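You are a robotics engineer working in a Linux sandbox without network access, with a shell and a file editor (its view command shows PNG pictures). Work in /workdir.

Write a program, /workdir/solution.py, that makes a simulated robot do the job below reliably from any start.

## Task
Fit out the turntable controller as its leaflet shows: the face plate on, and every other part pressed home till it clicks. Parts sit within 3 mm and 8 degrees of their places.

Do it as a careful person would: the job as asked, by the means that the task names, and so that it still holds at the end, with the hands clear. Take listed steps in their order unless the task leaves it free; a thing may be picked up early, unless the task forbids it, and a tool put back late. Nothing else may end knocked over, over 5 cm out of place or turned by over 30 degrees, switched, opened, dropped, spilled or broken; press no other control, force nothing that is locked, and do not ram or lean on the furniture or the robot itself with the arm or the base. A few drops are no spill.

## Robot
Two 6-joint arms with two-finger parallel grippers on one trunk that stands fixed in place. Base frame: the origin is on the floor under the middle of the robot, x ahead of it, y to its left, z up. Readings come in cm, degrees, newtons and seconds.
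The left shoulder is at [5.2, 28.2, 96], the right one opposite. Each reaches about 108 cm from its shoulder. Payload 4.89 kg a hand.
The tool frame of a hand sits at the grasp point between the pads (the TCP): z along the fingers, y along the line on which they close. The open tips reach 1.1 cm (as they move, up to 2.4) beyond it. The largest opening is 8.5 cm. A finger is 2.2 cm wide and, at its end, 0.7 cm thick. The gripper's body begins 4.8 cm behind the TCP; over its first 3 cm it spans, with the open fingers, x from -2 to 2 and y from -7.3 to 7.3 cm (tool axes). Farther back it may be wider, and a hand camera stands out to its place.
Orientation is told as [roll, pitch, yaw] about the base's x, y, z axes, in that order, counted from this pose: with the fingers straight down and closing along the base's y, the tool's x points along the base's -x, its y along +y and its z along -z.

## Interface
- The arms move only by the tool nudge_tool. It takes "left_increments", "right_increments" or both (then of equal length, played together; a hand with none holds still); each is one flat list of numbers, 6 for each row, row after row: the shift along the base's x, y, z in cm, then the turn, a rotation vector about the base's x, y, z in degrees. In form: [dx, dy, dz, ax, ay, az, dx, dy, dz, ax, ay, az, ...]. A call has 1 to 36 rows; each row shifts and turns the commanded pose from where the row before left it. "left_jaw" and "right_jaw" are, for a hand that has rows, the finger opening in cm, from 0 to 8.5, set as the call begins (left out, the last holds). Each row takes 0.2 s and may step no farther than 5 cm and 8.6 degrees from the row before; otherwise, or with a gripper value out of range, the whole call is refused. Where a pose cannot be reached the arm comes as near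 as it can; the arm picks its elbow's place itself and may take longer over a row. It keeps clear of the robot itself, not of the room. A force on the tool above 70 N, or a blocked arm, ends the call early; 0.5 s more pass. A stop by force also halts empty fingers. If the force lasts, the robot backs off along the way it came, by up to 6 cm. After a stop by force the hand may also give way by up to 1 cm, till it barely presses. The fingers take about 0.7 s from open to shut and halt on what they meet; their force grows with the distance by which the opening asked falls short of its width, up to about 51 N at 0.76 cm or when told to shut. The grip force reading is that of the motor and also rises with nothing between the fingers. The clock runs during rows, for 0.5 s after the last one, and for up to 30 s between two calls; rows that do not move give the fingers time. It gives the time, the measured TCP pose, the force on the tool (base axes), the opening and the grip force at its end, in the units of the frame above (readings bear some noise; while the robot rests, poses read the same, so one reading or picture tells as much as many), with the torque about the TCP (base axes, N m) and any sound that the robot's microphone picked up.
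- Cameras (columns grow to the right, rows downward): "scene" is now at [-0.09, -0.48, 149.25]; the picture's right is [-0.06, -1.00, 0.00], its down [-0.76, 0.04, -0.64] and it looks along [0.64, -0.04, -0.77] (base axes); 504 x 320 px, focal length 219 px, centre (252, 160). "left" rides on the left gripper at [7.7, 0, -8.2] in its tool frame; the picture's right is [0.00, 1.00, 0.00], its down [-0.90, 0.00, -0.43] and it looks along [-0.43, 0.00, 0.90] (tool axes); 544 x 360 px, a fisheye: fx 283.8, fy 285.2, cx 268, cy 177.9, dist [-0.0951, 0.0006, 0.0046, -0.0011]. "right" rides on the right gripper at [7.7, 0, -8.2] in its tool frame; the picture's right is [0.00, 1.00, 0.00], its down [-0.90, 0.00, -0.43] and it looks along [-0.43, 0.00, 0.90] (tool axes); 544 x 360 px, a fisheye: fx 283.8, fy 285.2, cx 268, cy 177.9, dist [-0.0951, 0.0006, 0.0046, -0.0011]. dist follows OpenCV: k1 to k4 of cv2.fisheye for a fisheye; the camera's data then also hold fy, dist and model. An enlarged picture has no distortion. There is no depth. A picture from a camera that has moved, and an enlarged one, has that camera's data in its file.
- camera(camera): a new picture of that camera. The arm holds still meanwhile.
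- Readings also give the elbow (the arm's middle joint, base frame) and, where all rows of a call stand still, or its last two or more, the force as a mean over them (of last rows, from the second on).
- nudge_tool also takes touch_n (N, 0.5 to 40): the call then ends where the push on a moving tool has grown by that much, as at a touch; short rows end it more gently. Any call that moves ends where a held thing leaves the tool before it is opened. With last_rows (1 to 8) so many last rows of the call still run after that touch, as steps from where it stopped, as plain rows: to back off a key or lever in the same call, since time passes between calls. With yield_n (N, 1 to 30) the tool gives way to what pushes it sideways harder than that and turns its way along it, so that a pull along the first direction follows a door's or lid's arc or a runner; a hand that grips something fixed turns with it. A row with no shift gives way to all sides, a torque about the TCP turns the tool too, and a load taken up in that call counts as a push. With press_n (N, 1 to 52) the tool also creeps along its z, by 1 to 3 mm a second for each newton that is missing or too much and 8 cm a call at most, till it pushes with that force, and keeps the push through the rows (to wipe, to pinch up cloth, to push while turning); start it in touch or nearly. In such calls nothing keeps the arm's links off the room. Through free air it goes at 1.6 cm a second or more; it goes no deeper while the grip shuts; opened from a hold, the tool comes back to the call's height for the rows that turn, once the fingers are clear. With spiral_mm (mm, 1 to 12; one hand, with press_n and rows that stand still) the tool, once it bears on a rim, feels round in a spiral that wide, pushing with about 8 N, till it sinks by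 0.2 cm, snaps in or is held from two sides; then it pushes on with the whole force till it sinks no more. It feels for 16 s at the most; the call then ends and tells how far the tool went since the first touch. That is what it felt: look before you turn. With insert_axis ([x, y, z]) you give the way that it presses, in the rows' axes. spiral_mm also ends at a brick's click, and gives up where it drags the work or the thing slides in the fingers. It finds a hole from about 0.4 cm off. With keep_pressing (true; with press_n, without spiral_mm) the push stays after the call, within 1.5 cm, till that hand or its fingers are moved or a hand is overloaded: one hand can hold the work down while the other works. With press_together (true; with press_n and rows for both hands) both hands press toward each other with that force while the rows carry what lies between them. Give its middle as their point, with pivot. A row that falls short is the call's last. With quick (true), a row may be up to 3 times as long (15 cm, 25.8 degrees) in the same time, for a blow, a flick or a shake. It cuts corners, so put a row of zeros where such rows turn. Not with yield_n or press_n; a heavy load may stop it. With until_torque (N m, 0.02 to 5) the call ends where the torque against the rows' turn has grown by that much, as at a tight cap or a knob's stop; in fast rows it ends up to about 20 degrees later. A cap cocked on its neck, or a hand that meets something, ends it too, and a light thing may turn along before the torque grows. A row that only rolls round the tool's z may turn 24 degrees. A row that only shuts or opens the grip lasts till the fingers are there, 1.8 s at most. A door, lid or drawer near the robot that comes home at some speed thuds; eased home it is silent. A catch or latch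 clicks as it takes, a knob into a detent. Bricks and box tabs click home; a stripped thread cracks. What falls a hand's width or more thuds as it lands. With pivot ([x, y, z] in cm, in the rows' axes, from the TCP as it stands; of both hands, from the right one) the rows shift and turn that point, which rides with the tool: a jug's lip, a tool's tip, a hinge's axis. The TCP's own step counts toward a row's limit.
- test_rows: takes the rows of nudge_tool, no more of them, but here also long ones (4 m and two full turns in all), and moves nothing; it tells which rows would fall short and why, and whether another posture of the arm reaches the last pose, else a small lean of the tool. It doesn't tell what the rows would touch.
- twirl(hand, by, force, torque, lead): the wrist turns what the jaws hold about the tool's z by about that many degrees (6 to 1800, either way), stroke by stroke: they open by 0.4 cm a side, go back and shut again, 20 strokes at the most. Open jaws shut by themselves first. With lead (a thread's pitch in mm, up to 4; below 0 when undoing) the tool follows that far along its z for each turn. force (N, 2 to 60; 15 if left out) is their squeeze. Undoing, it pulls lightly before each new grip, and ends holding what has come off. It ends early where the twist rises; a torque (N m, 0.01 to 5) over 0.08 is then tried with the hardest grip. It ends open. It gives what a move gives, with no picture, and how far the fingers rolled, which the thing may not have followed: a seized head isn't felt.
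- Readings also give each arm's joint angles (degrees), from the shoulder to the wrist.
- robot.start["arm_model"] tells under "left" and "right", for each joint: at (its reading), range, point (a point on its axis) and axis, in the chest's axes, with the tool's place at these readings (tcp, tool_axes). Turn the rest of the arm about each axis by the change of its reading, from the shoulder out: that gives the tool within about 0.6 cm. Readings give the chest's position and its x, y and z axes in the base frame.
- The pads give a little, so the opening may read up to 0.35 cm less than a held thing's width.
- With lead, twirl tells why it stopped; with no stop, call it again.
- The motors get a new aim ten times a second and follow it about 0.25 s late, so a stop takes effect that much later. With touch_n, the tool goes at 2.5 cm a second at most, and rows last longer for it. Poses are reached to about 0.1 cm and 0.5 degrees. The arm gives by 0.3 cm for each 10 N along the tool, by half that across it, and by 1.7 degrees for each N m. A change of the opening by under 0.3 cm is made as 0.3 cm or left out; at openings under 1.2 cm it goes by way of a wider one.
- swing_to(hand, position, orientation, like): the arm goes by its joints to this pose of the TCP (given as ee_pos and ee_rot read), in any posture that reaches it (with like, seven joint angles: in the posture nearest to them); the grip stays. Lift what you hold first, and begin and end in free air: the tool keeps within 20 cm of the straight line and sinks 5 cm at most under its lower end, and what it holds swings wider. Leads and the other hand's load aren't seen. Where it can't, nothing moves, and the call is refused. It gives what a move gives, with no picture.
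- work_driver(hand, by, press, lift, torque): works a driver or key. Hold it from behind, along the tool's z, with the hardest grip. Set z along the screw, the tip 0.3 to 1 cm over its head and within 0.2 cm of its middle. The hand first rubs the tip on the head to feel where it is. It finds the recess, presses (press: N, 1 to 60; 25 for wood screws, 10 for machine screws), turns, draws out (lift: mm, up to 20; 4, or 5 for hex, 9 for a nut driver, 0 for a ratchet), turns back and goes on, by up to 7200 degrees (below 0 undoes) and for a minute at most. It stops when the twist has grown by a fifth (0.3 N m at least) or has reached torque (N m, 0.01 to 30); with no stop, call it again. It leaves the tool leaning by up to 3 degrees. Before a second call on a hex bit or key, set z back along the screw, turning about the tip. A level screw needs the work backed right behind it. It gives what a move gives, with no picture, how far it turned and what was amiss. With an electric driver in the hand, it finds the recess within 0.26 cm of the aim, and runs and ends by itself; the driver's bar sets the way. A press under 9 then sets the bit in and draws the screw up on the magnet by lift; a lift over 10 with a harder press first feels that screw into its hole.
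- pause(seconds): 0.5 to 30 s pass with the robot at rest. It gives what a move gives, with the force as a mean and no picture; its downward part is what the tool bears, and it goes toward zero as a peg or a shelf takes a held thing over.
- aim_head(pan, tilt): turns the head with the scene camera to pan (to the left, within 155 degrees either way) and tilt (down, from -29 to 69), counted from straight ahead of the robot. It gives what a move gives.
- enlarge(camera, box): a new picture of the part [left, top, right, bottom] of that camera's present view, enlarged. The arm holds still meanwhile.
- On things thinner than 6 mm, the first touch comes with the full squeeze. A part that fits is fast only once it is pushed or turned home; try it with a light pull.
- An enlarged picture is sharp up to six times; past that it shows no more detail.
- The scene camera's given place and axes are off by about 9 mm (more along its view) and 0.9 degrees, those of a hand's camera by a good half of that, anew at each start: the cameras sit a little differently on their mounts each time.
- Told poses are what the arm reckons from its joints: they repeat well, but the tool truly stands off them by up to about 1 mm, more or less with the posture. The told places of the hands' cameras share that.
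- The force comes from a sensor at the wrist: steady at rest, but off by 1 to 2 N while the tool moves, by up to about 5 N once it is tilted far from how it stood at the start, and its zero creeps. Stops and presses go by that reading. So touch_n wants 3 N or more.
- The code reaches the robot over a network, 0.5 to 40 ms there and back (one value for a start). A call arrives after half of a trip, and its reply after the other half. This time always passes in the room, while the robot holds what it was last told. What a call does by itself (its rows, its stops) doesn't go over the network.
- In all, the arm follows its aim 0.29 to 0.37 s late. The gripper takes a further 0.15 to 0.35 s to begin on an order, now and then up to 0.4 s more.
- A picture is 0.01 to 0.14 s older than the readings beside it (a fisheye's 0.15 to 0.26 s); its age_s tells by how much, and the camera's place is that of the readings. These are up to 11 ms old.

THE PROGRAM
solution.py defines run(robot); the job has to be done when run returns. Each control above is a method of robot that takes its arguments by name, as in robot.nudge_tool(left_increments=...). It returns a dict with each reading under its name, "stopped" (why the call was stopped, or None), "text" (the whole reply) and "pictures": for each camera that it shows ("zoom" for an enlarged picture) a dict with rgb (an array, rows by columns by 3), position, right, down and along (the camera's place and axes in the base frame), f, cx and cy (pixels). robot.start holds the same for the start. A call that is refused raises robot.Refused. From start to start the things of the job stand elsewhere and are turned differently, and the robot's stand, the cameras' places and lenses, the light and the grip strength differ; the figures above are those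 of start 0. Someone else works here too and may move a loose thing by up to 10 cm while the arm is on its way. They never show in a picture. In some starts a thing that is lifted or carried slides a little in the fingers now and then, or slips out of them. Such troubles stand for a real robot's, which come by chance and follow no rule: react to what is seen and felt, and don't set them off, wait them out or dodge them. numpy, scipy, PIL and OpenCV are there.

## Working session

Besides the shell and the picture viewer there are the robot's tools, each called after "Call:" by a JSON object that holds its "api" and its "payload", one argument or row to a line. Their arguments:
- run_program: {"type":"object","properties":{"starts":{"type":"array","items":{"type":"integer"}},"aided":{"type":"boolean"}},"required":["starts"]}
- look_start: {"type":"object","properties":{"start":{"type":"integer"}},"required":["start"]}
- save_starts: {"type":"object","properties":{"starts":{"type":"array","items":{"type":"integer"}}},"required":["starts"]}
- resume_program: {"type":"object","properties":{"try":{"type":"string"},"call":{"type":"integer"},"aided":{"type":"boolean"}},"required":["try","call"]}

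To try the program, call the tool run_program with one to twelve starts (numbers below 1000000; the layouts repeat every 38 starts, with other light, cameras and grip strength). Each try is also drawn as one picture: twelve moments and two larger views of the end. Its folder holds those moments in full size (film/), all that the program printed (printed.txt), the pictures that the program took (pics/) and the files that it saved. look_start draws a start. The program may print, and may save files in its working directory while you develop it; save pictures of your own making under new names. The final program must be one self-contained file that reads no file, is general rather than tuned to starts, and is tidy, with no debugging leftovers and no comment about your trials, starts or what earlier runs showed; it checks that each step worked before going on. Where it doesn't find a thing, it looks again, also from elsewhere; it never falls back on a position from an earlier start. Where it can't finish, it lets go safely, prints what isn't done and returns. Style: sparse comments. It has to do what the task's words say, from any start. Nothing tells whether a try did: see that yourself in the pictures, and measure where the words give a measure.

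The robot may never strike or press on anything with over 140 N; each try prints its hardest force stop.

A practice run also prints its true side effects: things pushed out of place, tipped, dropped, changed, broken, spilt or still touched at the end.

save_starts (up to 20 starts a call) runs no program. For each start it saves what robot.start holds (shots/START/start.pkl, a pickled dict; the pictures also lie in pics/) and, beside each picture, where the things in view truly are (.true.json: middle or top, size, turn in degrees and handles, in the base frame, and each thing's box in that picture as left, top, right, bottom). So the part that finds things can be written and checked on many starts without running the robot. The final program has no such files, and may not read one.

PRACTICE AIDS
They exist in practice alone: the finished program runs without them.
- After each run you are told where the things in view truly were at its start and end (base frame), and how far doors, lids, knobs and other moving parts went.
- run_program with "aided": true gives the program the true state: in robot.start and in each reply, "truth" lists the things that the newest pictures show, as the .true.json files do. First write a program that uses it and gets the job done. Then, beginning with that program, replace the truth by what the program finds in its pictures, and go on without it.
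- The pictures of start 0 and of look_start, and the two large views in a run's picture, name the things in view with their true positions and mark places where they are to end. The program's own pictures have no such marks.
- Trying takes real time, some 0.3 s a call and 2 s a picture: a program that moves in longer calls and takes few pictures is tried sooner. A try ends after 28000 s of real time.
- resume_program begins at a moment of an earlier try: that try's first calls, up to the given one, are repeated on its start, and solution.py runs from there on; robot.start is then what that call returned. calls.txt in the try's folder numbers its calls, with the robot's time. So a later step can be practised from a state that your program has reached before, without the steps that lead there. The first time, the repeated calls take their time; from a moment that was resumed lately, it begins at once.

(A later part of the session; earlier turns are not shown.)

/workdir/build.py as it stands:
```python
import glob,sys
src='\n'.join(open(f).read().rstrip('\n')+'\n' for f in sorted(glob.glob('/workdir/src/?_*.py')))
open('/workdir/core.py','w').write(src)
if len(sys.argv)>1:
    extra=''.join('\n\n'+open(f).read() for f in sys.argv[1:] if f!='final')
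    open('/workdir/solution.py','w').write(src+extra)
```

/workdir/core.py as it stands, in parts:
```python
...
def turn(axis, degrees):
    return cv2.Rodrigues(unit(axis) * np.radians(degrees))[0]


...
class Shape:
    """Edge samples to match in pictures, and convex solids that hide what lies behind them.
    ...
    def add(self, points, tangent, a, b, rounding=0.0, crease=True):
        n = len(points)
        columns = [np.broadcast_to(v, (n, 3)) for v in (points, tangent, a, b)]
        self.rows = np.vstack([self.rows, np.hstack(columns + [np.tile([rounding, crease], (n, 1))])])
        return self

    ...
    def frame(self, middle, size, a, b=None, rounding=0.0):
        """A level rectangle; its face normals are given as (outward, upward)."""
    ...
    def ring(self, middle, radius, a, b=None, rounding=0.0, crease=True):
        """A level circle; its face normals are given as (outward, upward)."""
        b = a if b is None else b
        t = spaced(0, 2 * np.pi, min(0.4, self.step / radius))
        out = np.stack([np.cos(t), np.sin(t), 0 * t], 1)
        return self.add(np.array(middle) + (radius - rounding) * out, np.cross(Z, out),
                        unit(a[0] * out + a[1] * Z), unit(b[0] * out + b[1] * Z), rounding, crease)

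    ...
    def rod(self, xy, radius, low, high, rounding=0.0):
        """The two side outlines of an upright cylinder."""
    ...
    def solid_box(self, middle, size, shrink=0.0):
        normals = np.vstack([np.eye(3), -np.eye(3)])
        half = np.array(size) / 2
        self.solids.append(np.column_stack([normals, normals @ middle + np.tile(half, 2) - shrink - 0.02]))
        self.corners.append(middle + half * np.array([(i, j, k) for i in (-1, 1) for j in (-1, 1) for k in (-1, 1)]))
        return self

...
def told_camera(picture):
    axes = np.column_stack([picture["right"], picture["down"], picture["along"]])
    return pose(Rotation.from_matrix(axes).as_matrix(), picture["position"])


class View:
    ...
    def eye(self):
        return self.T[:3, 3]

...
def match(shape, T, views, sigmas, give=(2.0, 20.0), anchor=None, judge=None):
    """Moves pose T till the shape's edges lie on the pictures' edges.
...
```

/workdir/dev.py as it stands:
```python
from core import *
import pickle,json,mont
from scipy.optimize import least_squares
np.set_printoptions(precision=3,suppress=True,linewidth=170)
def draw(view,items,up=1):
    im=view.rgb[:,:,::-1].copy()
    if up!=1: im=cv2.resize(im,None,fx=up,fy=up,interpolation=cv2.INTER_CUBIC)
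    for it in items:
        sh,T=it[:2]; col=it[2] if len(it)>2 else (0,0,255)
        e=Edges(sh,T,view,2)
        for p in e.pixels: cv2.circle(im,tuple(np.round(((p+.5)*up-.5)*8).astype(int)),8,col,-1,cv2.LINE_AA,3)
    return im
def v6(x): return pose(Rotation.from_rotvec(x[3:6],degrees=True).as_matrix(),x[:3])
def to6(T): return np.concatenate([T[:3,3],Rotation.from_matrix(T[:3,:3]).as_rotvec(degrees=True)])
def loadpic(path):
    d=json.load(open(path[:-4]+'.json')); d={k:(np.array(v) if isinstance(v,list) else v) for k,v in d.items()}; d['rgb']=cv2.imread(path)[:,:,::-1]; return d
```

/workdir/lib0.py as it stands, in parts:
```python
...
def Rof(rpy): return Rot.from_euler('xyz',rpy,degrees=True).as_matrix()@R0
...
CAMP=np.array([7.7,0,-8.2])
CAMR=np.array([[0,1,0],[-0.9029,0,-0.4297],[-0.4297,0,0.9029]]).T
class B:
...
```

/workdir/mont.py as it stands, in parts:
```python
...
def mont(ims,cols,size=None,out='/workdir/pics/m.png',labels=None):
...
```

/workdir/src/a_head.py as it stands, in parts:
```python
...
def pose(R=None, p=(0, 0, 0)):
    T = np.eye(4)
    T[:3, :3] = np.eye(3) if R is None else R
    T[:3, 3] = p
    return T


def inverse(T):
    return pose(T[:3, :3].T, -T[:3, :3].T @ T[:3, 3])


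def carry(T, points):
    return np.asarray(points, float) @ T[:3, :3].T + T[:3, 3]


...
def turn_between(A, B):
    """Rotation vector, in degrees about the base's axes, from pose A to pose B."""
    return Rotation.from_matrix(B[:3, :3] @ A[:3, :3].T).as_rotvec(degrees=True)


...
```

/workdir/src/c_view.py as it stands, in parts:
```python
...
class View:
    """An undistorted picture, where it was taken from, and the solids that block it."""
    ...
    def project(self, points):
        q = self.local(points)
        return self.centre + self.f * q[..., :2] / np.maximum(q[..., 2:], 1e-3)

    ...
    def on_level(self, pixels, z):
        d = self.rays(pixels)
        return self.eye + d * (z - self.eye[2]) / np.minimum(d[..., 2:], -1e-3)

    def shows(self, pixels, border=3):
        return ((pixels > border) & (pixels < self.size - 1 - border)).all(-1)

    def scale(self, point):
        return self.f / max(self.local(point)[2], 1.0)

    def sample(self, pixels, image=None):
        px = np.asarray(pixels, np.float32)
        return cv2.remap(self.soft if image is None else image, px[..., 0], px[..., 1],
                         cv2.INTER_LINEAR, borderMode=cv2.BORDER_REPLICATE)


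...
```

View /workdir/pics/m.png

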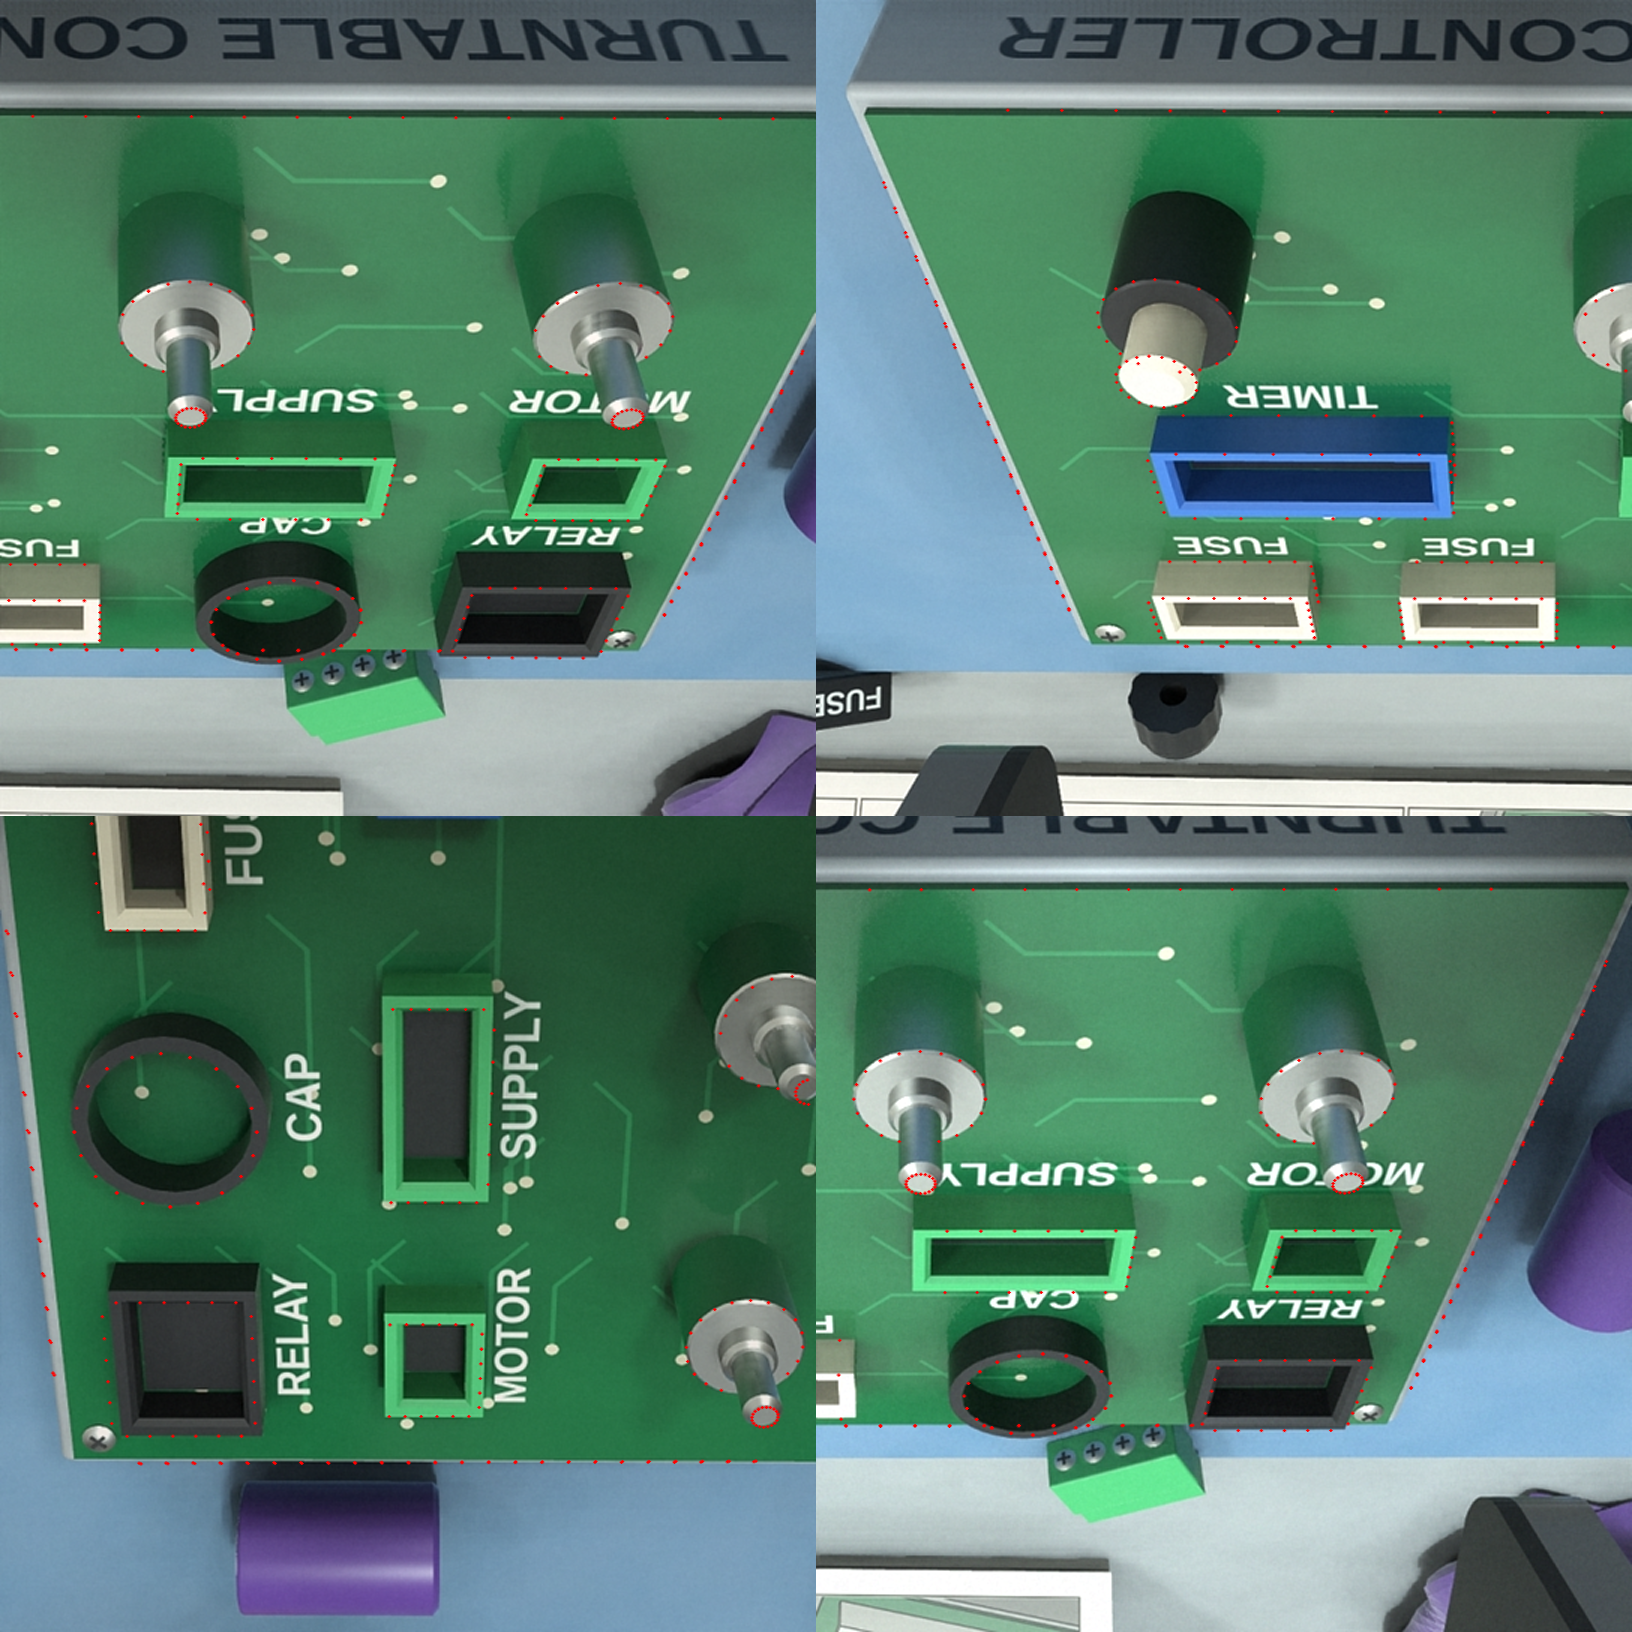

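```bash
cd /workdir; cat > t3.py <<'E'
from dev import *
from scipy.spatial import cKDTree
L=pickle.load(open('runs/007_start1/log.pkl','rb'))
C=[p['zoom'] for t,p,r in L if t=='chassis']
G,Ts,VT=pickle.load(open('g.pkl','rb'))
V=[View(c) for c in C]
for v,T,t in zip(V,Ts,VT): v.T=inverse(T@pose(None,(0,0,G['pz'])))@t   # PCB frame
obs=[]
for i,v in enumerate(V):
    r=v.rgb[:,:,0].astype(np.float32); sc=v.scale(np.zeros(3)); k=int(sc*.4)|1
    th=r-cv2.morphologyEx(r,cv2.MORPH_OPEN,cv2.getStructuringElement(2,(k,k)))
    n,lab,st,ce=cv2.connectedComponentsWithStats((th>60).astype(np.uint8))
    for j in range(1,n):
        yy,xx=np.nonzero(lab==j); P=v.on_level(np.c_[xx,yy],0)[:,:2]
        if len(P)<6: continue
        ev=np.sqrt(np.abs(np.linalg.eigvalsh(np.cov(P.T))))*2
        if .08<ev[0] and ev[1]<.15 and ev[1]<1.25*ev[0] and abs(P.mean(0)[0])<10 and abs(P.mean(0)[1])<6.8:
            m=cv2.dilate((lab==j).astype(np.uint8),np.ones((3,3)))>0; yy,xx=np.nonzero(m); w=np.clip(th[m]-20,0,80)
            obs.append((i,(xx*w).sum()/w.sum(),(yy*w).sum()/w.sum(),*P.mean(0),ev.mean()))
obs=np.array(obs); tr=cKDTree(obs[:,3:5]); cnt=np.array([len(a) for a in tr.query_ball_point(obs[:,3:5],.14)])
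idx=-np.ones(len(obs),int); pts=[]
for k in np.argsort(-cnt):
    if idx[k]<0 and cnt[k]>=7:
        nb=[a for a in tr.query_ball_point(obs[k,3:5],.17) if idx[a]<0]
        if len(nb)>=7: idx[nb]=len(pts); pts.append(obs[nb,3:5].mean(0))
pts=np.array(pts); obs=obs[idx>=0]; idx=idx[idx>=0]; print(len(pts),len(obs),obs[:,5].mean(),np.bincount(obs[:,0].astype(int)))
T0=[v.T for v in V]
def res(x):
    P=np.c_[pts+x[:2*len(pts)].reshape(-1,2),np.zeros(len(pts))]; out=[]
    for i,v in enumerate(V):
        v.T=v6(x[2*len(pts)+6*i:][:6])@T0[i]; a=obs[:,0]==i
        out.append((v.project(P[idx[a]])-obs[a,1:3]).ravel())
    return np.r_[np.concatenate(out),x*.3]
x=least_squares(res,np.zeros(2*len(pts)+6*len(V)),loss='cauchy',f_scale=.4,max_nfev=15).x
print(np.percentile(np.abs(res(x)[:2*len(obs)]),[50,90]))
ok=np.bincount(obs[:,0].astype(int),minlength=len(V))>=9
pickle.dump(([v.T for v in V],ok,pts+x[:2*len(pts)].reshape(-1,2)),open('g2.pkl','wb'))
E
python3 t3.py
cat > t4.py <<'E'
from dev import *
L=pickle.load(open('runs/007_start1/log.pkl','rb'))
C=[p['zoom'] for t,p,r in L if t=='chassis']
VT,ok,vias=pickle.load(open('g2.pkl','rb'))
V=[View(c) for c in C]
for v,t in zip(V,VT): v.T=t
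V=[v for v,o in zip(V,ok) if o]
for v in V:
    s=cv2.GaussianBlur(np.sqrt(v.rgb.astype(np.float32)+5),(0,0),.6); v.g=np.sqrt((cv2.Sobel(s,5,1,0)**2+cv2.Sobel(s,5,0,1)**2).sum(2)); v.g=v.g/(v.g+4)
def section(c,d,al,half,span,zs,res=.01):
    a=np.arange(-span,span,res); z=np.arange(zs[1],zs[0],-res); acc=0;n=0
    for v in V:
        for t in np.linspace(-half,half,5):
            P=np.array(c)+t*al+a[None,:,None]*d+z[:,None,None]*Z; px=v.project(P); m=v.shows(px)
            acc=acc+v.sample(px,v.g)*m; n=n+m
    return acc/np.maximum(n,1),a,z
def peaks(im,a,z,k=6):
    s=cv2.GaussianBlur(im.astype(np.float32),(0,0),1); s=s-cv2.GaussianBlur(s,(0,0),12)*.7; m=(s==cv2.dilate(s,np.ones((11,11)))); yy,xx=np.nonzero(m); o=np.argsort(-s[m])[:k]
    return sorted((round(a[xx[i]],2),round(z[yy[i]],2)) for i in o)
if __name__=='__main__':
  ims=[];lab=[]
  def do(name,c,d,half,span,zs,k=4):
    im,a,z=section(c,d,np.cross(Z,d),half,span,zs); ims.append(cv2.applyColorMap((im/im.max()*255).astype(np.uint8),cv2.COLORMAP_INFERNO)); lab.append(name)
    print(name,[(float(round(p+np.array(c)@d,2)),float(q)) for p,q in peaks(im,a,z,k)])
  for n,c,d in(('x-',(-10.5,0,0),X),('x+',(10.5,0,0),X),('y-',(0,-7.1,0),Y),('y+',(0,7.1,0),Y)): do(n,c,d,3,.8,(-.7,.4),2)
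  for n,x,y in(('relay',-7.6,4.7),('f1',2.3,4.7),('f2',7,4.7),('short',-7.6,.4),('long',-2.3,.4),('timer',5.15,.4),('cap',-2.7,4.7)):
    do(n+'x',(x,y,0),X,.3,2.8,(.4,1.2)); do(n+'y',(x,y,0),Y,.3,2.8,(.4,1.2))
  for n,x in(('p0',-6.25),('p1',-.35),('lamp',6.37)):
    do(n+'x',(x,-4.67,0),X,.03,1.3,(1.4,3.8),6); do(n+'y',(x,-4.67,0),Y,.03,1.3,(1.4,3.8),6)
  mont.mont(ims[4:18],3,(560,90),'pics/a.png',lab[4:18]); mont.mont(ims[:4]+ims[18:],6,(280,240),'pics/b.png',lab[:4]+lab[18:])
  cv2.imwrite('pics/m.png',np.vstack([cv2.imread('pics/a.png'),cv2.imread('pics/b.png')]))
E
python3 t4.py
```

```text
29 642 0.12337982093373809 [26 18 10 16 15  8 16 17 10 11 28 21 13 16 24 17 11 17 23 19 11 19 25 16 11 16 12  8 25 21 11 16 21 17 10 11 14 17 12 13]
[0.025 0.083]
x- [(-10.57, -0.26), (-10.3, -0.01)]
x+ [(10.41, -0.03), (10.7, -0.3)]
y- [(-7.3, -0.36), (-7.01, -0.01)]
y+ [(7.0, -0.0), (7.27, -0.21)]
relayx [(-9.02, 0.81), (-8.71, 0.7), (-6.1, 0.81), (-5.89, 0.8)]
relayy [(3.43, 0.8), (3.64, 0.81), (5.6, 0.7), (5.92, 0.8)]
f1x [(0.82, 0.8), (1.14, 0.72), (3.44, 0.7), (3.77, 0.81)]
f1y [(3.88, 0.82), (4.21, 0.73), (5.13, 0.7), (5.45, 0.81)]
f2x [(5.49, 0.8), (5.81, 0.72), (8.11, 0.7), (8.42, 0.82)]
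f2y [(3.88, 0.82), (4.22, 0.73), (5.13, 0.71), (5.45, 0.82)]
shortx [(-8.58, 0.81), (-8.26, 0.71), (-6.65, 0.71), (-6.33, 0.81)]
shorty [(-0.46, 0.81), (-0.13, 0.71), (0.95, 0.7), (1.27, 0.8)]
longx [(-4.08, 0.8), (-3.75, 0.72), (-0.6, 0.7), (-0.28, 0.81)]
longy [(-0.46, 0.81), (-0.13, 0.71), (0.94, 0.71), (1.27, 0.81)]
timerx [(2.64, 0.81), (2.97, 0.72), (7.29, 0.7), (7.61, 0.82)]
timery [(-0.51, 0.81), (-0.18, 0.71), (0.99, 0.71), (1.32, 0.81)]
capx [(-4.14, 0.81), (-3.86, 0.82), (-1.3, 0.81), (-1.02, 0.81)]
capy [(3.11, 0.81), (3.39, 0.8), (5.95, 0.8), (6.23, 0.8)]
p0x [(-7.19, 1.78), (-6.7, 2.17), (-6.55, 3.31), (-6.44, 3.41), (-5.94, 3.28), (-5.28, 1.75)]
p0y [(-5.62, 1.75), (-4.97, 3.29), (-4.88, 3.4), (-4.47, 3.4), (-4.36, 3.3), (-3.72, 1.78)]
p1x [(-1.29, 1.79), (-0.82, 2.18), (-0.55, 3.4), (-0.15, 3.41), (-0.05, 3.27), (0.61, 1.77)]
p1y [(-5.62, 1.76), (-4.97, 3.28), (-4.88, 3.39), (-4.47, 3.41), (-4.36, 3.3), (-3.72, 1.77)]
lampx [(5.4, 1.77), (5.8, 1.85), (5.81, 2.79), (5.96, 2.96), (6.87, 2.81), (7.31, 1.75)]
lampy [(-5.63, 1.79), (-5.2, 2.79), (-4.14, 2.78), (-4.11, 1.88), (-3.79, 1.66), (-3.7, 1.77)]
```

View /workdir/pics/m.png

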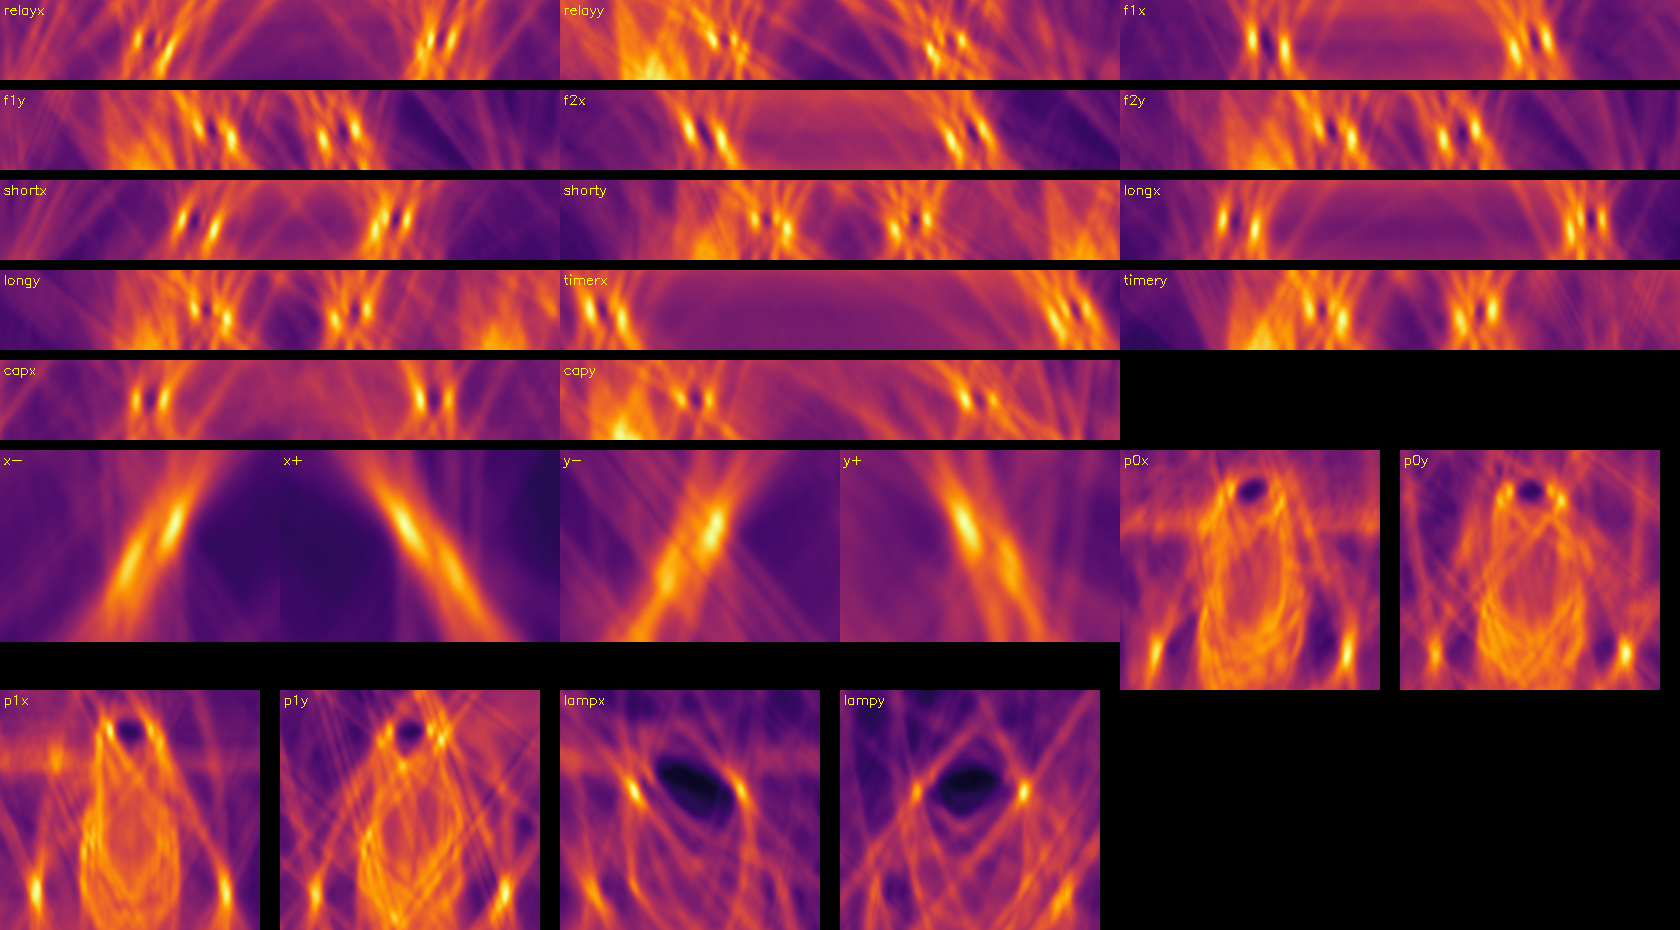

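```bash
cd /workdir
cat > src/d_models.py <<'E'

# ---------------------------------------------------------------- the kit, in cm

PCB, RIM, SHOULDER = 2.8, 3.6, 4.55
BORES = {"relay": ((-7.4, 4.6), (2.46, 1.82)), "fuse 1": ((2.2, 4.6), (2.26, 0.91)),
         "fuse 2": ((6.8, 4.6), (2.26, 0.91)), "short": ((-7.4, 0.4), (1.58, 1.06)),
         "long": ((-2.2, 0.4), (3.10, 1.06)), "timer": ((5.0, 0.4), (4.26, 1.16))}
CAP_RING, SHAFTS, LAMP = (-2.6, 4.6), ((-6.2, -4.6), (-0.4, -4.6)), (6.2, -4.6)


def chassis_shape():
    s = Shape(0.35)
    s.frame((0, 0, PCB - 0.31), (21, 14.4), (1, 0), (0, 1), 0.15)
    s.rows[:, 13] = 0
    s.frame((0, 0, PCB), (20.4, 13.8), (1, 0), (0, 1))
    s.solid_box((0, 0, PCB / 2), (21, 14.4, PCB), 0.3)
    s.step = 0.2
    for (x, y), bore in BORES.values():
        outer = np.add(bore, 0.64)
        s.frame((x, y, RIM), outer, (1, 0), (0, 1))
        s.frame((x, y, RIM - 0.1), bore, (0, 1))
        s.solid_box((x, y, (PCB + RIM - 0.1) / 2), (*outer, RIM - 0.1 - PCB))
    s.ring((*CAP_RING, RIM), 1.535, (1, 0), (0, 1)).ring((*CAP_RING, RIM), 1.26, (0, 1))
    s.solid_box((*CAP_RING, PCB + 0.35), (2.6, 2.6, 0.7))
    for xy in SHAFTS + (LAMP,):
        s.ring((*xy, SHOULDER), 0.94, (1, 0), (0, 1)).rod(xy, 0.94, PCB, SHOULDER)
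    for xy in SHAFTS:
        s.ring((*xy, 6.05), 0.3, (1, 0), (1, 1), crease=False).rod(xy, 0.3, 4.95, 6.05)
        s.rod(xy, 0.46, SHOULDER, 4.95)
    return s.ring((*LAMP, 5.55), 0.52, (1, 0), (1, 1)).rod(LAMP, 0.52, SHOULDER, 5.55)


CHASSIS = chassis_shape()
E
python3 build.py; cat > t5.py <<'E'
from dev import *
from lib0 import Rof,CAMR,CAMP
L=pickle.load(open('runs/007_start1/log.pkl','rb'))
CC=[(p['zoom'],r) for t,p,r in L if t=='chassis']
VT,ok,vias=pickle.load(open('g2.pkl','rb'))
out={}
for h,rng in(('right',range(0,22)),('left',range(22,40))):
    rows=[]
    for i in rng:
        c,r=CC[i]; v=View(c); t=VT[i].copy(); t[:3,3]=(t[:3,3]-(.055,0,0))*.985+(0,0,2.8); v.T=t
        T,s=match(CHASSIS,np.eye(4),[v],(.05,.03,.02))
        tool=pose(Rof(r[h+'_ee_rot']),r[h+'_ee_pos'])
        if ok[i]: rows.append((told_camera(c),inverse(T)@t,tool,s,to6(T)))
    print(h,'edge fit vs vias',np.mean([r[4] for r in rows],0),np.std([r[4] for r in rows],0),np.mean([r[3] for r in rows]))
    print('told mount',np.mean([to6(inverse(pose(CAMR,CAMP))@inverse(r[2])@r[0]) for r in rows],0),np.std([to6(inverse(pose(CAMR,CAMP))@inverse(r[2])@r[0]) for r in rows],0))
    def res(x):
        Tc=pose(turn(Z,x[9]),x[6:9]); return np.array([to6(inverse(Tc)@r[0]@v6(x[:6])@inverse(r[1]))*[1,1,1,.3,.3,.3] for r in rows]).ravel()
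    x=least_squares(res,np.r_[np.zeros(6),65.1,0,74.9,-45],loss='cauchy',f_scale=.1).x
    print(x); print((res(x).reshape(-1,6)/[1,1,1,.3,.3,.3])[::2]); out[h]=x
pickle.dump(out,open('g3.pkl','wb'))
E
python3 t5.py
```

```text
right edge fit vs vias [-0.002 -0.002 -0.009  0.029  0.011 -0.011] [0.015 0.013 0.022 0.106 0.133 0.037] 0.823091171526692
told mount [-0.012 -0.018  0.092  0.004  0.039 -0.015] [0.014 0.036 0.026 0.067 0.052 0.061]
[ -0.656  -0.058   0.179  -0.04   -0.405  -0.157  64.946   0.11   75.191 -45.173]
[[-0.013  0.051 -0.023 -0.067  0.088  0.159]
 [-0.002  0.011  0.014 -0.038  0.331 -0.012]
 [ 0.034  0.007  0.063  0.397  0.134  0.103]
 [ 0.106 -0.006 -0.014 -0.091 -0.036  0.14 ]
 [ 0.016  0.045  0.226  0.091  0.927 -0.214]
 [-0.01  -0.031 -0.016 -0.137  0.125 -0.078]
 [ 0.018  0.041 -0.078 -0.002 -0.409 -0.022]
 [-0.008 -0.032  0.06  -0.062  0.273 -0.364]
 [-0.013 -0.035 -0.079 -0.458  0.219 -0.257]
 [-0.036  0.078 -0.018  0.138  0.051  0.11 ]
 [-0.066 -0.069  0.012  0.194 -0.066  0.023]]
left edge fit vs vias [-0.     0.004 -0.018  0.039  0.06  -0.034] [0.017 0.014 0.021 0.128 0.222 0.081] 0.814738996992947
told mount [ 0.014  0.004  0.018 -0.02   0.031 -0.034] [0.05  0.043 0.031 0.099 0.073 0.043]
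[  0.009   0.206  -0.025  -0.263   0.314   0.023  65.094   0.04   74.975 -44.88 ]
[[ 0.03   0.015  0.049 -0.091  0.04   0.186]
 [ 0.003  0.066  0.037  0.049  0.133  0.089]
 [ 0.014 -0.076 -0.057  0.066  0.117 -0.048]
 [-0.155 -0.003 -0.037 -0.096  0.2   -0.641]
 [ 0.088  0.037 -0.028 -0.093 -0.066  0.061]
 [ 0.047 -0.006  0.031 -0.048 -0.243  0.001]
 [-0.006 -0.129  0.101 -0.562  0.007  0.013]
 [ 0.02   0.018  0.08  -0.093 -0.084  0.121]
 [-0.04  -0.019 -0.011  0.179  0.156  0.003]]
```

```bash
cd /workdir; cat > src/e_arm.py <<'E'

# ---------------------------------------------------------------- the arms

DOWN = np.diag([-1.0, 1.0, -1.0])
MIRROR = np.diag([1.0, -1.0, 1.0, 1.0])
BASE = np.array([6.0, -42.0, 96.0])
UPPER, FORE, WRIST, SIDE, HAND = 42.5, 39.2, 10.0, 13.4, 24.2
CAMERA = pose(np.array([[0, 1, 0], [-0.9029, 0, -0.4297], [-0.4297, 0, 0.9029]]).T, (7.7, 0, -8.15))
OPEN = 8.5


def tip_reach(opening):
    """How far the finger tips stand beyond the TCP."""
    return np.sqrt(5.75 ** 2 - (opening / 2 - 0.55) ** 2) - 3.3


def upright(yaw, lean=0.0):
    """Fingers down and the camera facing along yaw; a positive lean raises the camera."""
    return turn(Z, yaw) @ turn(Y, lean) @ DOWN


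class Posture:
    """The joints that put a hand at pose T. The left arm mirrors the right one."""

    def __init__(self, side, T):
        flip = MIRROR if side == "left" else np.eye(4)
        T = flip @ T @ flip
        x, z = T[:3, 0], T[:3, 2]
        centre = T[:3, 3] - HAND * z - BASE
        self.pan = np.arctan2(centre[1], centre[0]) - np.arcsin(SIDE / max(np.hypot(*centre[:2]), SIDE))
        out = np.array([np.cos(self.pan), np.sin(self.pan), 0])
        across = np.array([-out[1], out[0], 0])
        pitch, bend = np.arctan2(z @ out, -z[2]), -np.arcsin(np.clip(z @ across, -1, 1))
        link = np.cos(pitch) * out + np.sin(pitch) * Z
        roll = np.arctan2(link @ T[:3, 1], -link @ x)
        self.wrist = np.degrees([pitch, bend, roll])
        far, high = centre @ out - WRIST * np.cos(pitch), centre[2] - WRIST * np.sin(pitch)
        self.stretch = np.hypot(far, high)
        elbow = np.arccos(np.clip((self.stretch ** 2 - UPPER ** 2 - FORE ** 2) / (2 * UPPER * FORE), -1, 1))
        lift = np.arctan2(far, high) - np.arctan2(FORE * np.sin(elbow), UPPER + FORE * np.cos(elbow))
        self.ok = 27 < self.stretch < UPPER + FORE - 0.6 and abs(self.wrist[2]) < 170 and abs(self.wrist[1]) < 70
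        joints = [UPPER * (np.sin(lift) * out + np.cos(lift) * Z), far * out + high * Z, centre]
        self.elbow, self.knuckle, self.centre = (carry(flip, BASE + j) for j in joints)
        self.across = flip[:3, :3] @ across


def pose_for(side, position, wrist):
    """The hand's pose at this position with the wrist's pitch, bend and roll as given."""
    flip = MIRROR if side == "left" else np.eye(4)
    local = turn(Y, -wrist[0]) @ turn(X, -wrist[1]) @ DOWN @ turn(Z, wrist[2])
    T = pose(DOWN, flip[:3, :3] @ position)
    for _ in range(6):
        T[:3, :3] = turn(Z, np.degrees(Posture("right", T).pan)) @ local
    return flip @ T @ flip


def glide(side, A, B, step=4.0, swivel=7.5):
    """Poses from A to B: a straight line, with the wrist's joints turning evenly."""
    a, b = Posture(side, A).wrist, Posture(side, B).wrist
    n = max(np.linalg.norm(B[:3, 3] - A[:3, 3]) / step, np.linalg.norm(b - a) / swivel,
            np.linalg.norm(turn_between(A, B)) / swivel, 1)
    shares = np.linspace(0, 1, int(np.ceil(n)) + 1)[1:-1]
    return [pose_for(side, A[:3, 3] + s * (B[:3, 3] - A[:3, 3]), a + s * (b - a)) for s in shares] + [B]


def rows_along(start, poses):
    rows = []
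    for T in poses:
        row = np.concatenate([T[:3, 3] - start[:3, 3], turn_between(start, T)])
        n = int(max(np.linalg.norm(row[:3]) / 4.8, np.linalg.norm(row[3:]) / 8.4)) + 1
        rows += [row / n] * n
        start = T
    return rows

E
python3 build.py; python3 - <<'E'
from dev import *
from lib0 import Rof
L=pickle.load(open('runs/007_start1/log.pkl','rb'))
for t,p,r in L[14::5]:
  for h in('left','right'):
    T=pose(Rof(r[h+'_ee_rot']),r[h+'_ee_pos']); P=Posture(h,T); q=r[h+'_joint angles']
    print(h,P.wrist-[q[4]-q[1]-q[3],q[5]-90,q[6]],np.abs(pose_for(h,T[:3,3],P.wrist)-T).max().round(4),P.elbow-r[h+'_elbow'],P.ok)
E
cat > x_data.py <<'E'
import pickle
class Dev:
    def __init__(s,robot): s.r=robot; s.last=robot.start; s.log=[]
    def T(s,h): return pose(Rotation.from_euler('xyz',s.last[h+'_ee_rot'],degrees=True).as_matrix()@DOWN,s.last[h+'_ee_pos'])
    def send(s,h,rows,jaw=None,**kw):
        for i in range(0,len(rows),36):
            a={h+'_increments':[float(v) for r in rows[i:i+36] for v in r]}
            if jaw is not None: a[h+'_jaw']=jaw
            s.last=s.r.nudge_tool(**a,**kw)
        return s.last
    def go(s,h,T,jaw=None,still=4,**kw):
        A=s.T(h); s.send(h,rows_along(A,glide(h,A,T))+[np.zeros(6)]*still,jaw,**kw)
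        e=np.linalg.norm(s.T(h)[:3,3]-T[:3,3])
        if (e>.2 or s.last['stopped']) and not kw: print('short',h,e,s.last['stopped'])
    def shot(s,h,P,rad,tag):
        c=s.r.start['pictures'][h]; q=carry(inverse(s.T(h)@CAMERA),P)
        r=np.hypot(q[0],q[1]); th=np.arctan2(r,q[2]); k=c['dist']
        td=th*(1+k[0]*th**2+k[1]*th**4+k[2]*th**6+k[3]*th**8)
        u=c['cx']+c['f']*td*q[0]/max(r,1e-9); v=c['cy']+c['fy']*td*q[1]/max(r,1e-9); w=c['f']*rad/np.linalg.norm(q)
        return s.box(h,[max(0,u-w),max(0,v-w),min(544,u+w),min(360,v+w)],tag)
    def box(s,h,box,tag):
        r=s.r.enlarge(camera=h,box=[float(b) for b in box]); s.log.append((tag,h,r['pictures']['zoom'],{k:v for k,v in s.last.items() if k not in('pictures','text','truth','arm_model')},[k for k in r if k!='truth'][:3])); return r
    def aim(s,h,P,yaw,lean,dist):
        R=upright(yaw,lean); C=R@CAMERA[:3,:3]; T=pose(R,np.array(P)-dist*C[:,2]-R@CAMERA[:3,3])
        if Posture(h,T).ok: s.go(h,T); return True
    def say(s,h,tag): print(tag,*(s.last[h+k] for k in('_ee_pos','_ee_rot','_wrist_force','_opening')),s.last['stopped'],s.last['t'])
E
cat > x_run.py <<'E'
def run(robot):
    d=Dev(robot); tr=robot.start['truth']
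    home={'left':pose(DOWN,(40,45,105)),'right':pose(DOWN,(40,-45,105))}
    for h in home: d.go(h,home[h])
    c=np.array(tr[0]['centre'])
    for h in('right','left'):
        for yaw,lean,dist in((0,0,22),(90,0,30),(-90,0,24),(45,-20,32),(-45,15,20),(135,0,26),(-135,0,22),(0,-30,22),(0,20,28)):
            if d.aim(h,c,yaw,lean,dist): d.shot(h,c,10,'chassis')
        d.go(h,pose(upright(-45 if h=='right' else 135),c+np.array([12,-12,8])*[1 if h=='right' else -1,1 if h=='right' else -1,1]))
        for jaw in(8.5,5,2.8,1.3,8.5):
            d.go(h,d.T(h),jaw,still=8); d.box(h,[130,205,410,360],'fingers'); d.box(h,[130,205,260,335],'finger');  d.box(h,[280,205,410,335],'finger')
        for t in tr:
            if t['name'] in('controller chassis','purple cloth','blue work board','controller leaflet'): continue
            P=np.array(t['centre'])
            if (P[1]>0)!=(h=='left'): continue
            for yaw,lean in((0,15),(70,-15),(-70,-15),(140,-15),(-140,-15),(0,-25)):
                if d.aim(h,P,yaw,lean,21 if t['name']!='face plate' else 25): d.shot(h,P,3.4 if t['name']!='face plate' else 11,t['name']+str(t['centre']))
        d.go(h,home[h])
    h='right'; P=np.array([60,-8,79.]); P=c+np.array([-8,-8,2])
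    d.go(h,pose(DOWN,P),0); d.say(h,'above')
    for i in range(3): d.send(h,[np.array([.03,0,0,0,0,.1])]+[np.zeros(6)]*3); d.say(h,'step')
    r=d.send(h,[np.array([0,0,-.2,0,0,0])]*20,touch_n=3); d.say(h,'touch'); print(r['text'])
    for i in range(2): d.send(h,[np.zeros(6)]*3); d.say(h,'zero')
    for i in range(3): d.send(h,[np.array([0,0,-.2,0,0,0])]+[np.zeros(6)]*3); d.say(h,'push')
    for i in range(2): d.send(h,[np.zeros(6)]*3); d.say(h,'zero')
    r=d.send(h,[np.zeros(6)]*8,press_n=30); d.say(h,'press'); print([l for l in r['text'].split('\n') if not l.startswith(('left','right_','chest','head'))],list(r))
    d.send(h,[np.zeros(6)]*3); d.say(h,'zero')
    d.send(h,[np.array([0,0,2,0,0,0])]+[np.zeros(6)]*3); d.say(h,'up')
    pickle.dump(d.log,open('log.pkl','wb'))
E
python3 build.py x_data.py x_run.py
```

```text
left [-0.13  -0.064 -0.039] 0.0 [-0.049  0.659  0.023] True
right [-0.021 -0.077  0.004] 0.0 [ 0.33  -0.659  0.023] True
left [-0.13   0.036  0.058] 0.0 [-0.058  0.657  0.021] True
right [-0.     0.047 -0.045] 0.0 [ 0.191 -0.662  0.027] True
left [-0.03  -0.064 -0.042] 0.0 [-0.06   0.657  0.02 ] True
right [-0.024 -0.003 -0.046] 0.0 [ 0.308 -0.603  0.03 ] True
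left [-0.03   0.035 -0.017] 0.0 [-0.081  0.658  0.015] True
right [0.085 0.013 0.013] 0.0 [ 0.299 -0.632  0.026] True
left [-0.03   0.035 -0.002] 0.0 [-0.078  0.662  0.016] True
right [0.026 0.022 0.056] 0.0 [ 0.255 -0.57   0.017] True
left [-0.084 -0.076 -0.044] 0.0 [0.508 0.542 0.029] True
right [ 0.    -0.    -0.003] 0.0 [-0.136 -0.648  0.034] True
left [ 0.014 -0.026  0.059] 0.0 [ 0.281  0.649 -0.023] True
right [ 0.   -0.    0.08] 0.0 [-0.096 -0.671  0.046] True
left [ 0.032 -0.002  0.004] 0.0 [ 0.117  0.68  -0.025] True
right [ 0.    -0.     0.075] 0.0 [-0.118 -0.666  0.04 ] True
```

Call:
{"api": "run_program", "payload": {
  "starts": [16],
  "aided": true
}}

```text
start 16: the program ran to its end; ended at 530 s after 227 calls; force stops 0; side effects: none; picture: runs/008_start16/film.png
truly, at the start (base frame, cm): controller chassis middle [70.3, -5.7, 78.0], turned -45.0 degrees; face plate middle [47.7, 0.5, 75.6], turned -45.0 degrees; orange relay middle [74.3, 5.7, 76.0], turned 161.0 degrees; fuse carrier middle [68.5, -24.8, 75.5], turned 113.0 degrees; fuse carrier middle [88.3, -14.2, 75.5], turned 32.0 degrees; short terminal plug middle [60.1, 11.7, 75.5], turned -108.0 degrees; long terminal plug middle [67.7, 14.0, 75.5], turned 75.0 degrees; timer module middle [77.0, -20.8, 75.6], turned 146.0 degrees; round capacitor middle [54.3, 9.0, 76.1], turned -142.0 degrees; fluted knob middle [84.5, -19.2, 75.7], turned 148.0 degrees; fluted knob middle [80.3, -25.2, 75.7], turned 0.0 degrees; red lamp lens middle [74.7, -28.2, 75.7], turned 36.0 degrees; blue work board middle [67.8, -6.2, 74.4], turned -45.0 degrees; purple cloth middle [66.5, 32.8, 75.6], its own corners [[59.0, 42.5, 74.1], [71.1, 37.0, 74.1], [66.6, 22.7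, 74.1], [63.5, 23.4, 74.1]], 26% lying open
truly, at the end (base frame, cm): controller chassis middle [70.3, -5.7, 78.0], turned -45.0 degrees; face plate middle [47.7, 0.5, 75.6], turned -45.0 degrees; orange relay middle [74.3, 5.7, 76.0], turned 161.0 degrees; fuse carrier middle [68.5, -24.8, 75.5], turned 113.0 degrees; short terminal plug middle [60.1, 11.7, 75.5], turned -108.0 degrees; long terminal plug middle [67.7, 14.0, 75.5], turned 75.0 degrees; timer module middle [77.0, -20.8, 75.6], turned 146.0 degrees; round capacitor middle [54.3, 8.9, 76.1], turned -75.0 degrees; fluted knob middle [84.5, -19.2, 75.7], turned 148.0 degrees; fluted knob middle [80.3, -25.2, 75.7], turned 0.0 degrees; red lamp lens middle [74.7, -28.2, 75.7], turned 36.0 degrees; blue work board middle [67.9, -6.2, 74.4], turned -45.0 degrees; controller leaflet middle [97.4, 7.7, 87.3], turned -45.0 degrees; purple cloth middle [66.5, 32.8, 75.6], its own corners [[59.0, 42.5, 74.1], [71.1, 37.0, 74.1], [66.6, 22.7, 74.1], [63.5, 23.4, 74.1]], 26% lying open
[62.49, -13.63, 77.31] [-0.2, 0.2, 0.3] [0.7, -0.8, 0.8] 0.0 stopped in row 16 (right hand): the force on the tool changed by as much as was asked; the commanded pose now lies on the row's line, as far along as the tool got 515.1
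t: 515.1
left_ee_pos: [39.93, 45.0, 105.0]
left_ee_rot: [0.1, 0.0, -0.1]
left_wrist_force: [-0.2, 0.1, -1.0]
left_ft_torque: [0.01, -0.02, -0.01]
left_opening: 8.51
left_gripper_force: 0.0
left_joint angles: [-28.1, -24.3, 0.0, 122.4, 98.1, 90.1, -28.3]
left_elbow: [-9.1, 33.1, 134.72]
right_ee_pos: [62.49, -13.63, 77.31]
right_ee_rot: [-0.2, 0.2, 0.3]
right_wrist_force: [0.7, -0.8, 0.8]
right_ft_torque: [0.14, 0.04, 0.02]
right_opening: 0.0
right_gripper_force: 45.9
right_joint angles: [14.5, 36.3, 0.0, 100.7, 136.8, 90.1, 14.2]
right_elbow: [30.19, -34.99, 130.22]
right joints allow a turn about the tool's z of: [160.0, -190.0]
chest position: [-0.01, -0.01, 96.01]
chest axes: [[1.0, 0.0, 0.0], [0.0, 1.0, 0.0], [0.0, 0.0, 1.0]]
head pan, tilt: [-1.0, 50.9]
stopped in row 16 (right hand): the force on the tool changed by as much as was asked; the commanded pose now lies on the row's line, as far along as the tool got
zero [62.48, -13.63, 77.31] [-0.2, 0.2, 0.3] [0.6, -0.4, 0.3] 0.0 None 516.5
zero [62.48, -13.63, 77.31] [-0.2, 0.2, 0.3] [0.5, -0.4, 0.6] 0.0 None 517.8
push [62.48, -13.63, 77.31] [-0.2, 0.1, 0.3] [-1.0, -1.2, 4.9] 0.0 None 519.3
push [62.48, -13.63, 77.31] [-0.2, 0.1, 0.3] [-2.7, -1.7, 9.5] 0.0 None 520.8
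push [62.48, -13.63, 77.31] [-0.2, 0.1, 0.3] [-3.8, -2.3, 14.4] 0.0 None 522.4
zero [62.48, -13.63, 77.31] [-0.2, 0.1, 0.3] [-3.7, -2.4, 14.1] 0.0 None 523.7
zero [62.49, -13.63, 77.31] [-0.2, 0.1, 0.3] [-4.0, -2.2, 14.0] 0.0 None 525.0
press [62.49, -13.63, 77.31] [-0.2, 0.0, 0.3] [-8.2, -4.0, 30.5] 0.0 None 527.3
['t: 527.3', "right joints allow a turn about the tool's z of: [160.0, -190.0]"] ['stopped', 'text', 't', 'left_ee_pos', 'left_ee_rot', 'left_wrist_force', 'left_mean force', 'left_ft_torque', 'left_opening', 'left_gripper_force', 'left_joint angles', 'left_elbow', 'right_ee_pos', 'right_ee_rot', 'right_wrist_force', 'right_mean force', 'right_ft_torque', 'right_opening', 'right_gripper_force', 'right_joint angles', 'right_elbow', "right joints allow a turn about the tool's z of", 'chest position', 'chest axes', 'head pan, tilt', 'truth', 'pictures']
zero [62.49, -13.62, 77.31] [-0.2, 0.0, 0.3] [-8.3, -4.0, 30.6] 0.0 None 528.6
up [62.47, -13.64, 78.07] [-0.2, 0.2, 0.3] [0.0, -0.8, 0.0] 0.0 None 530.2
```

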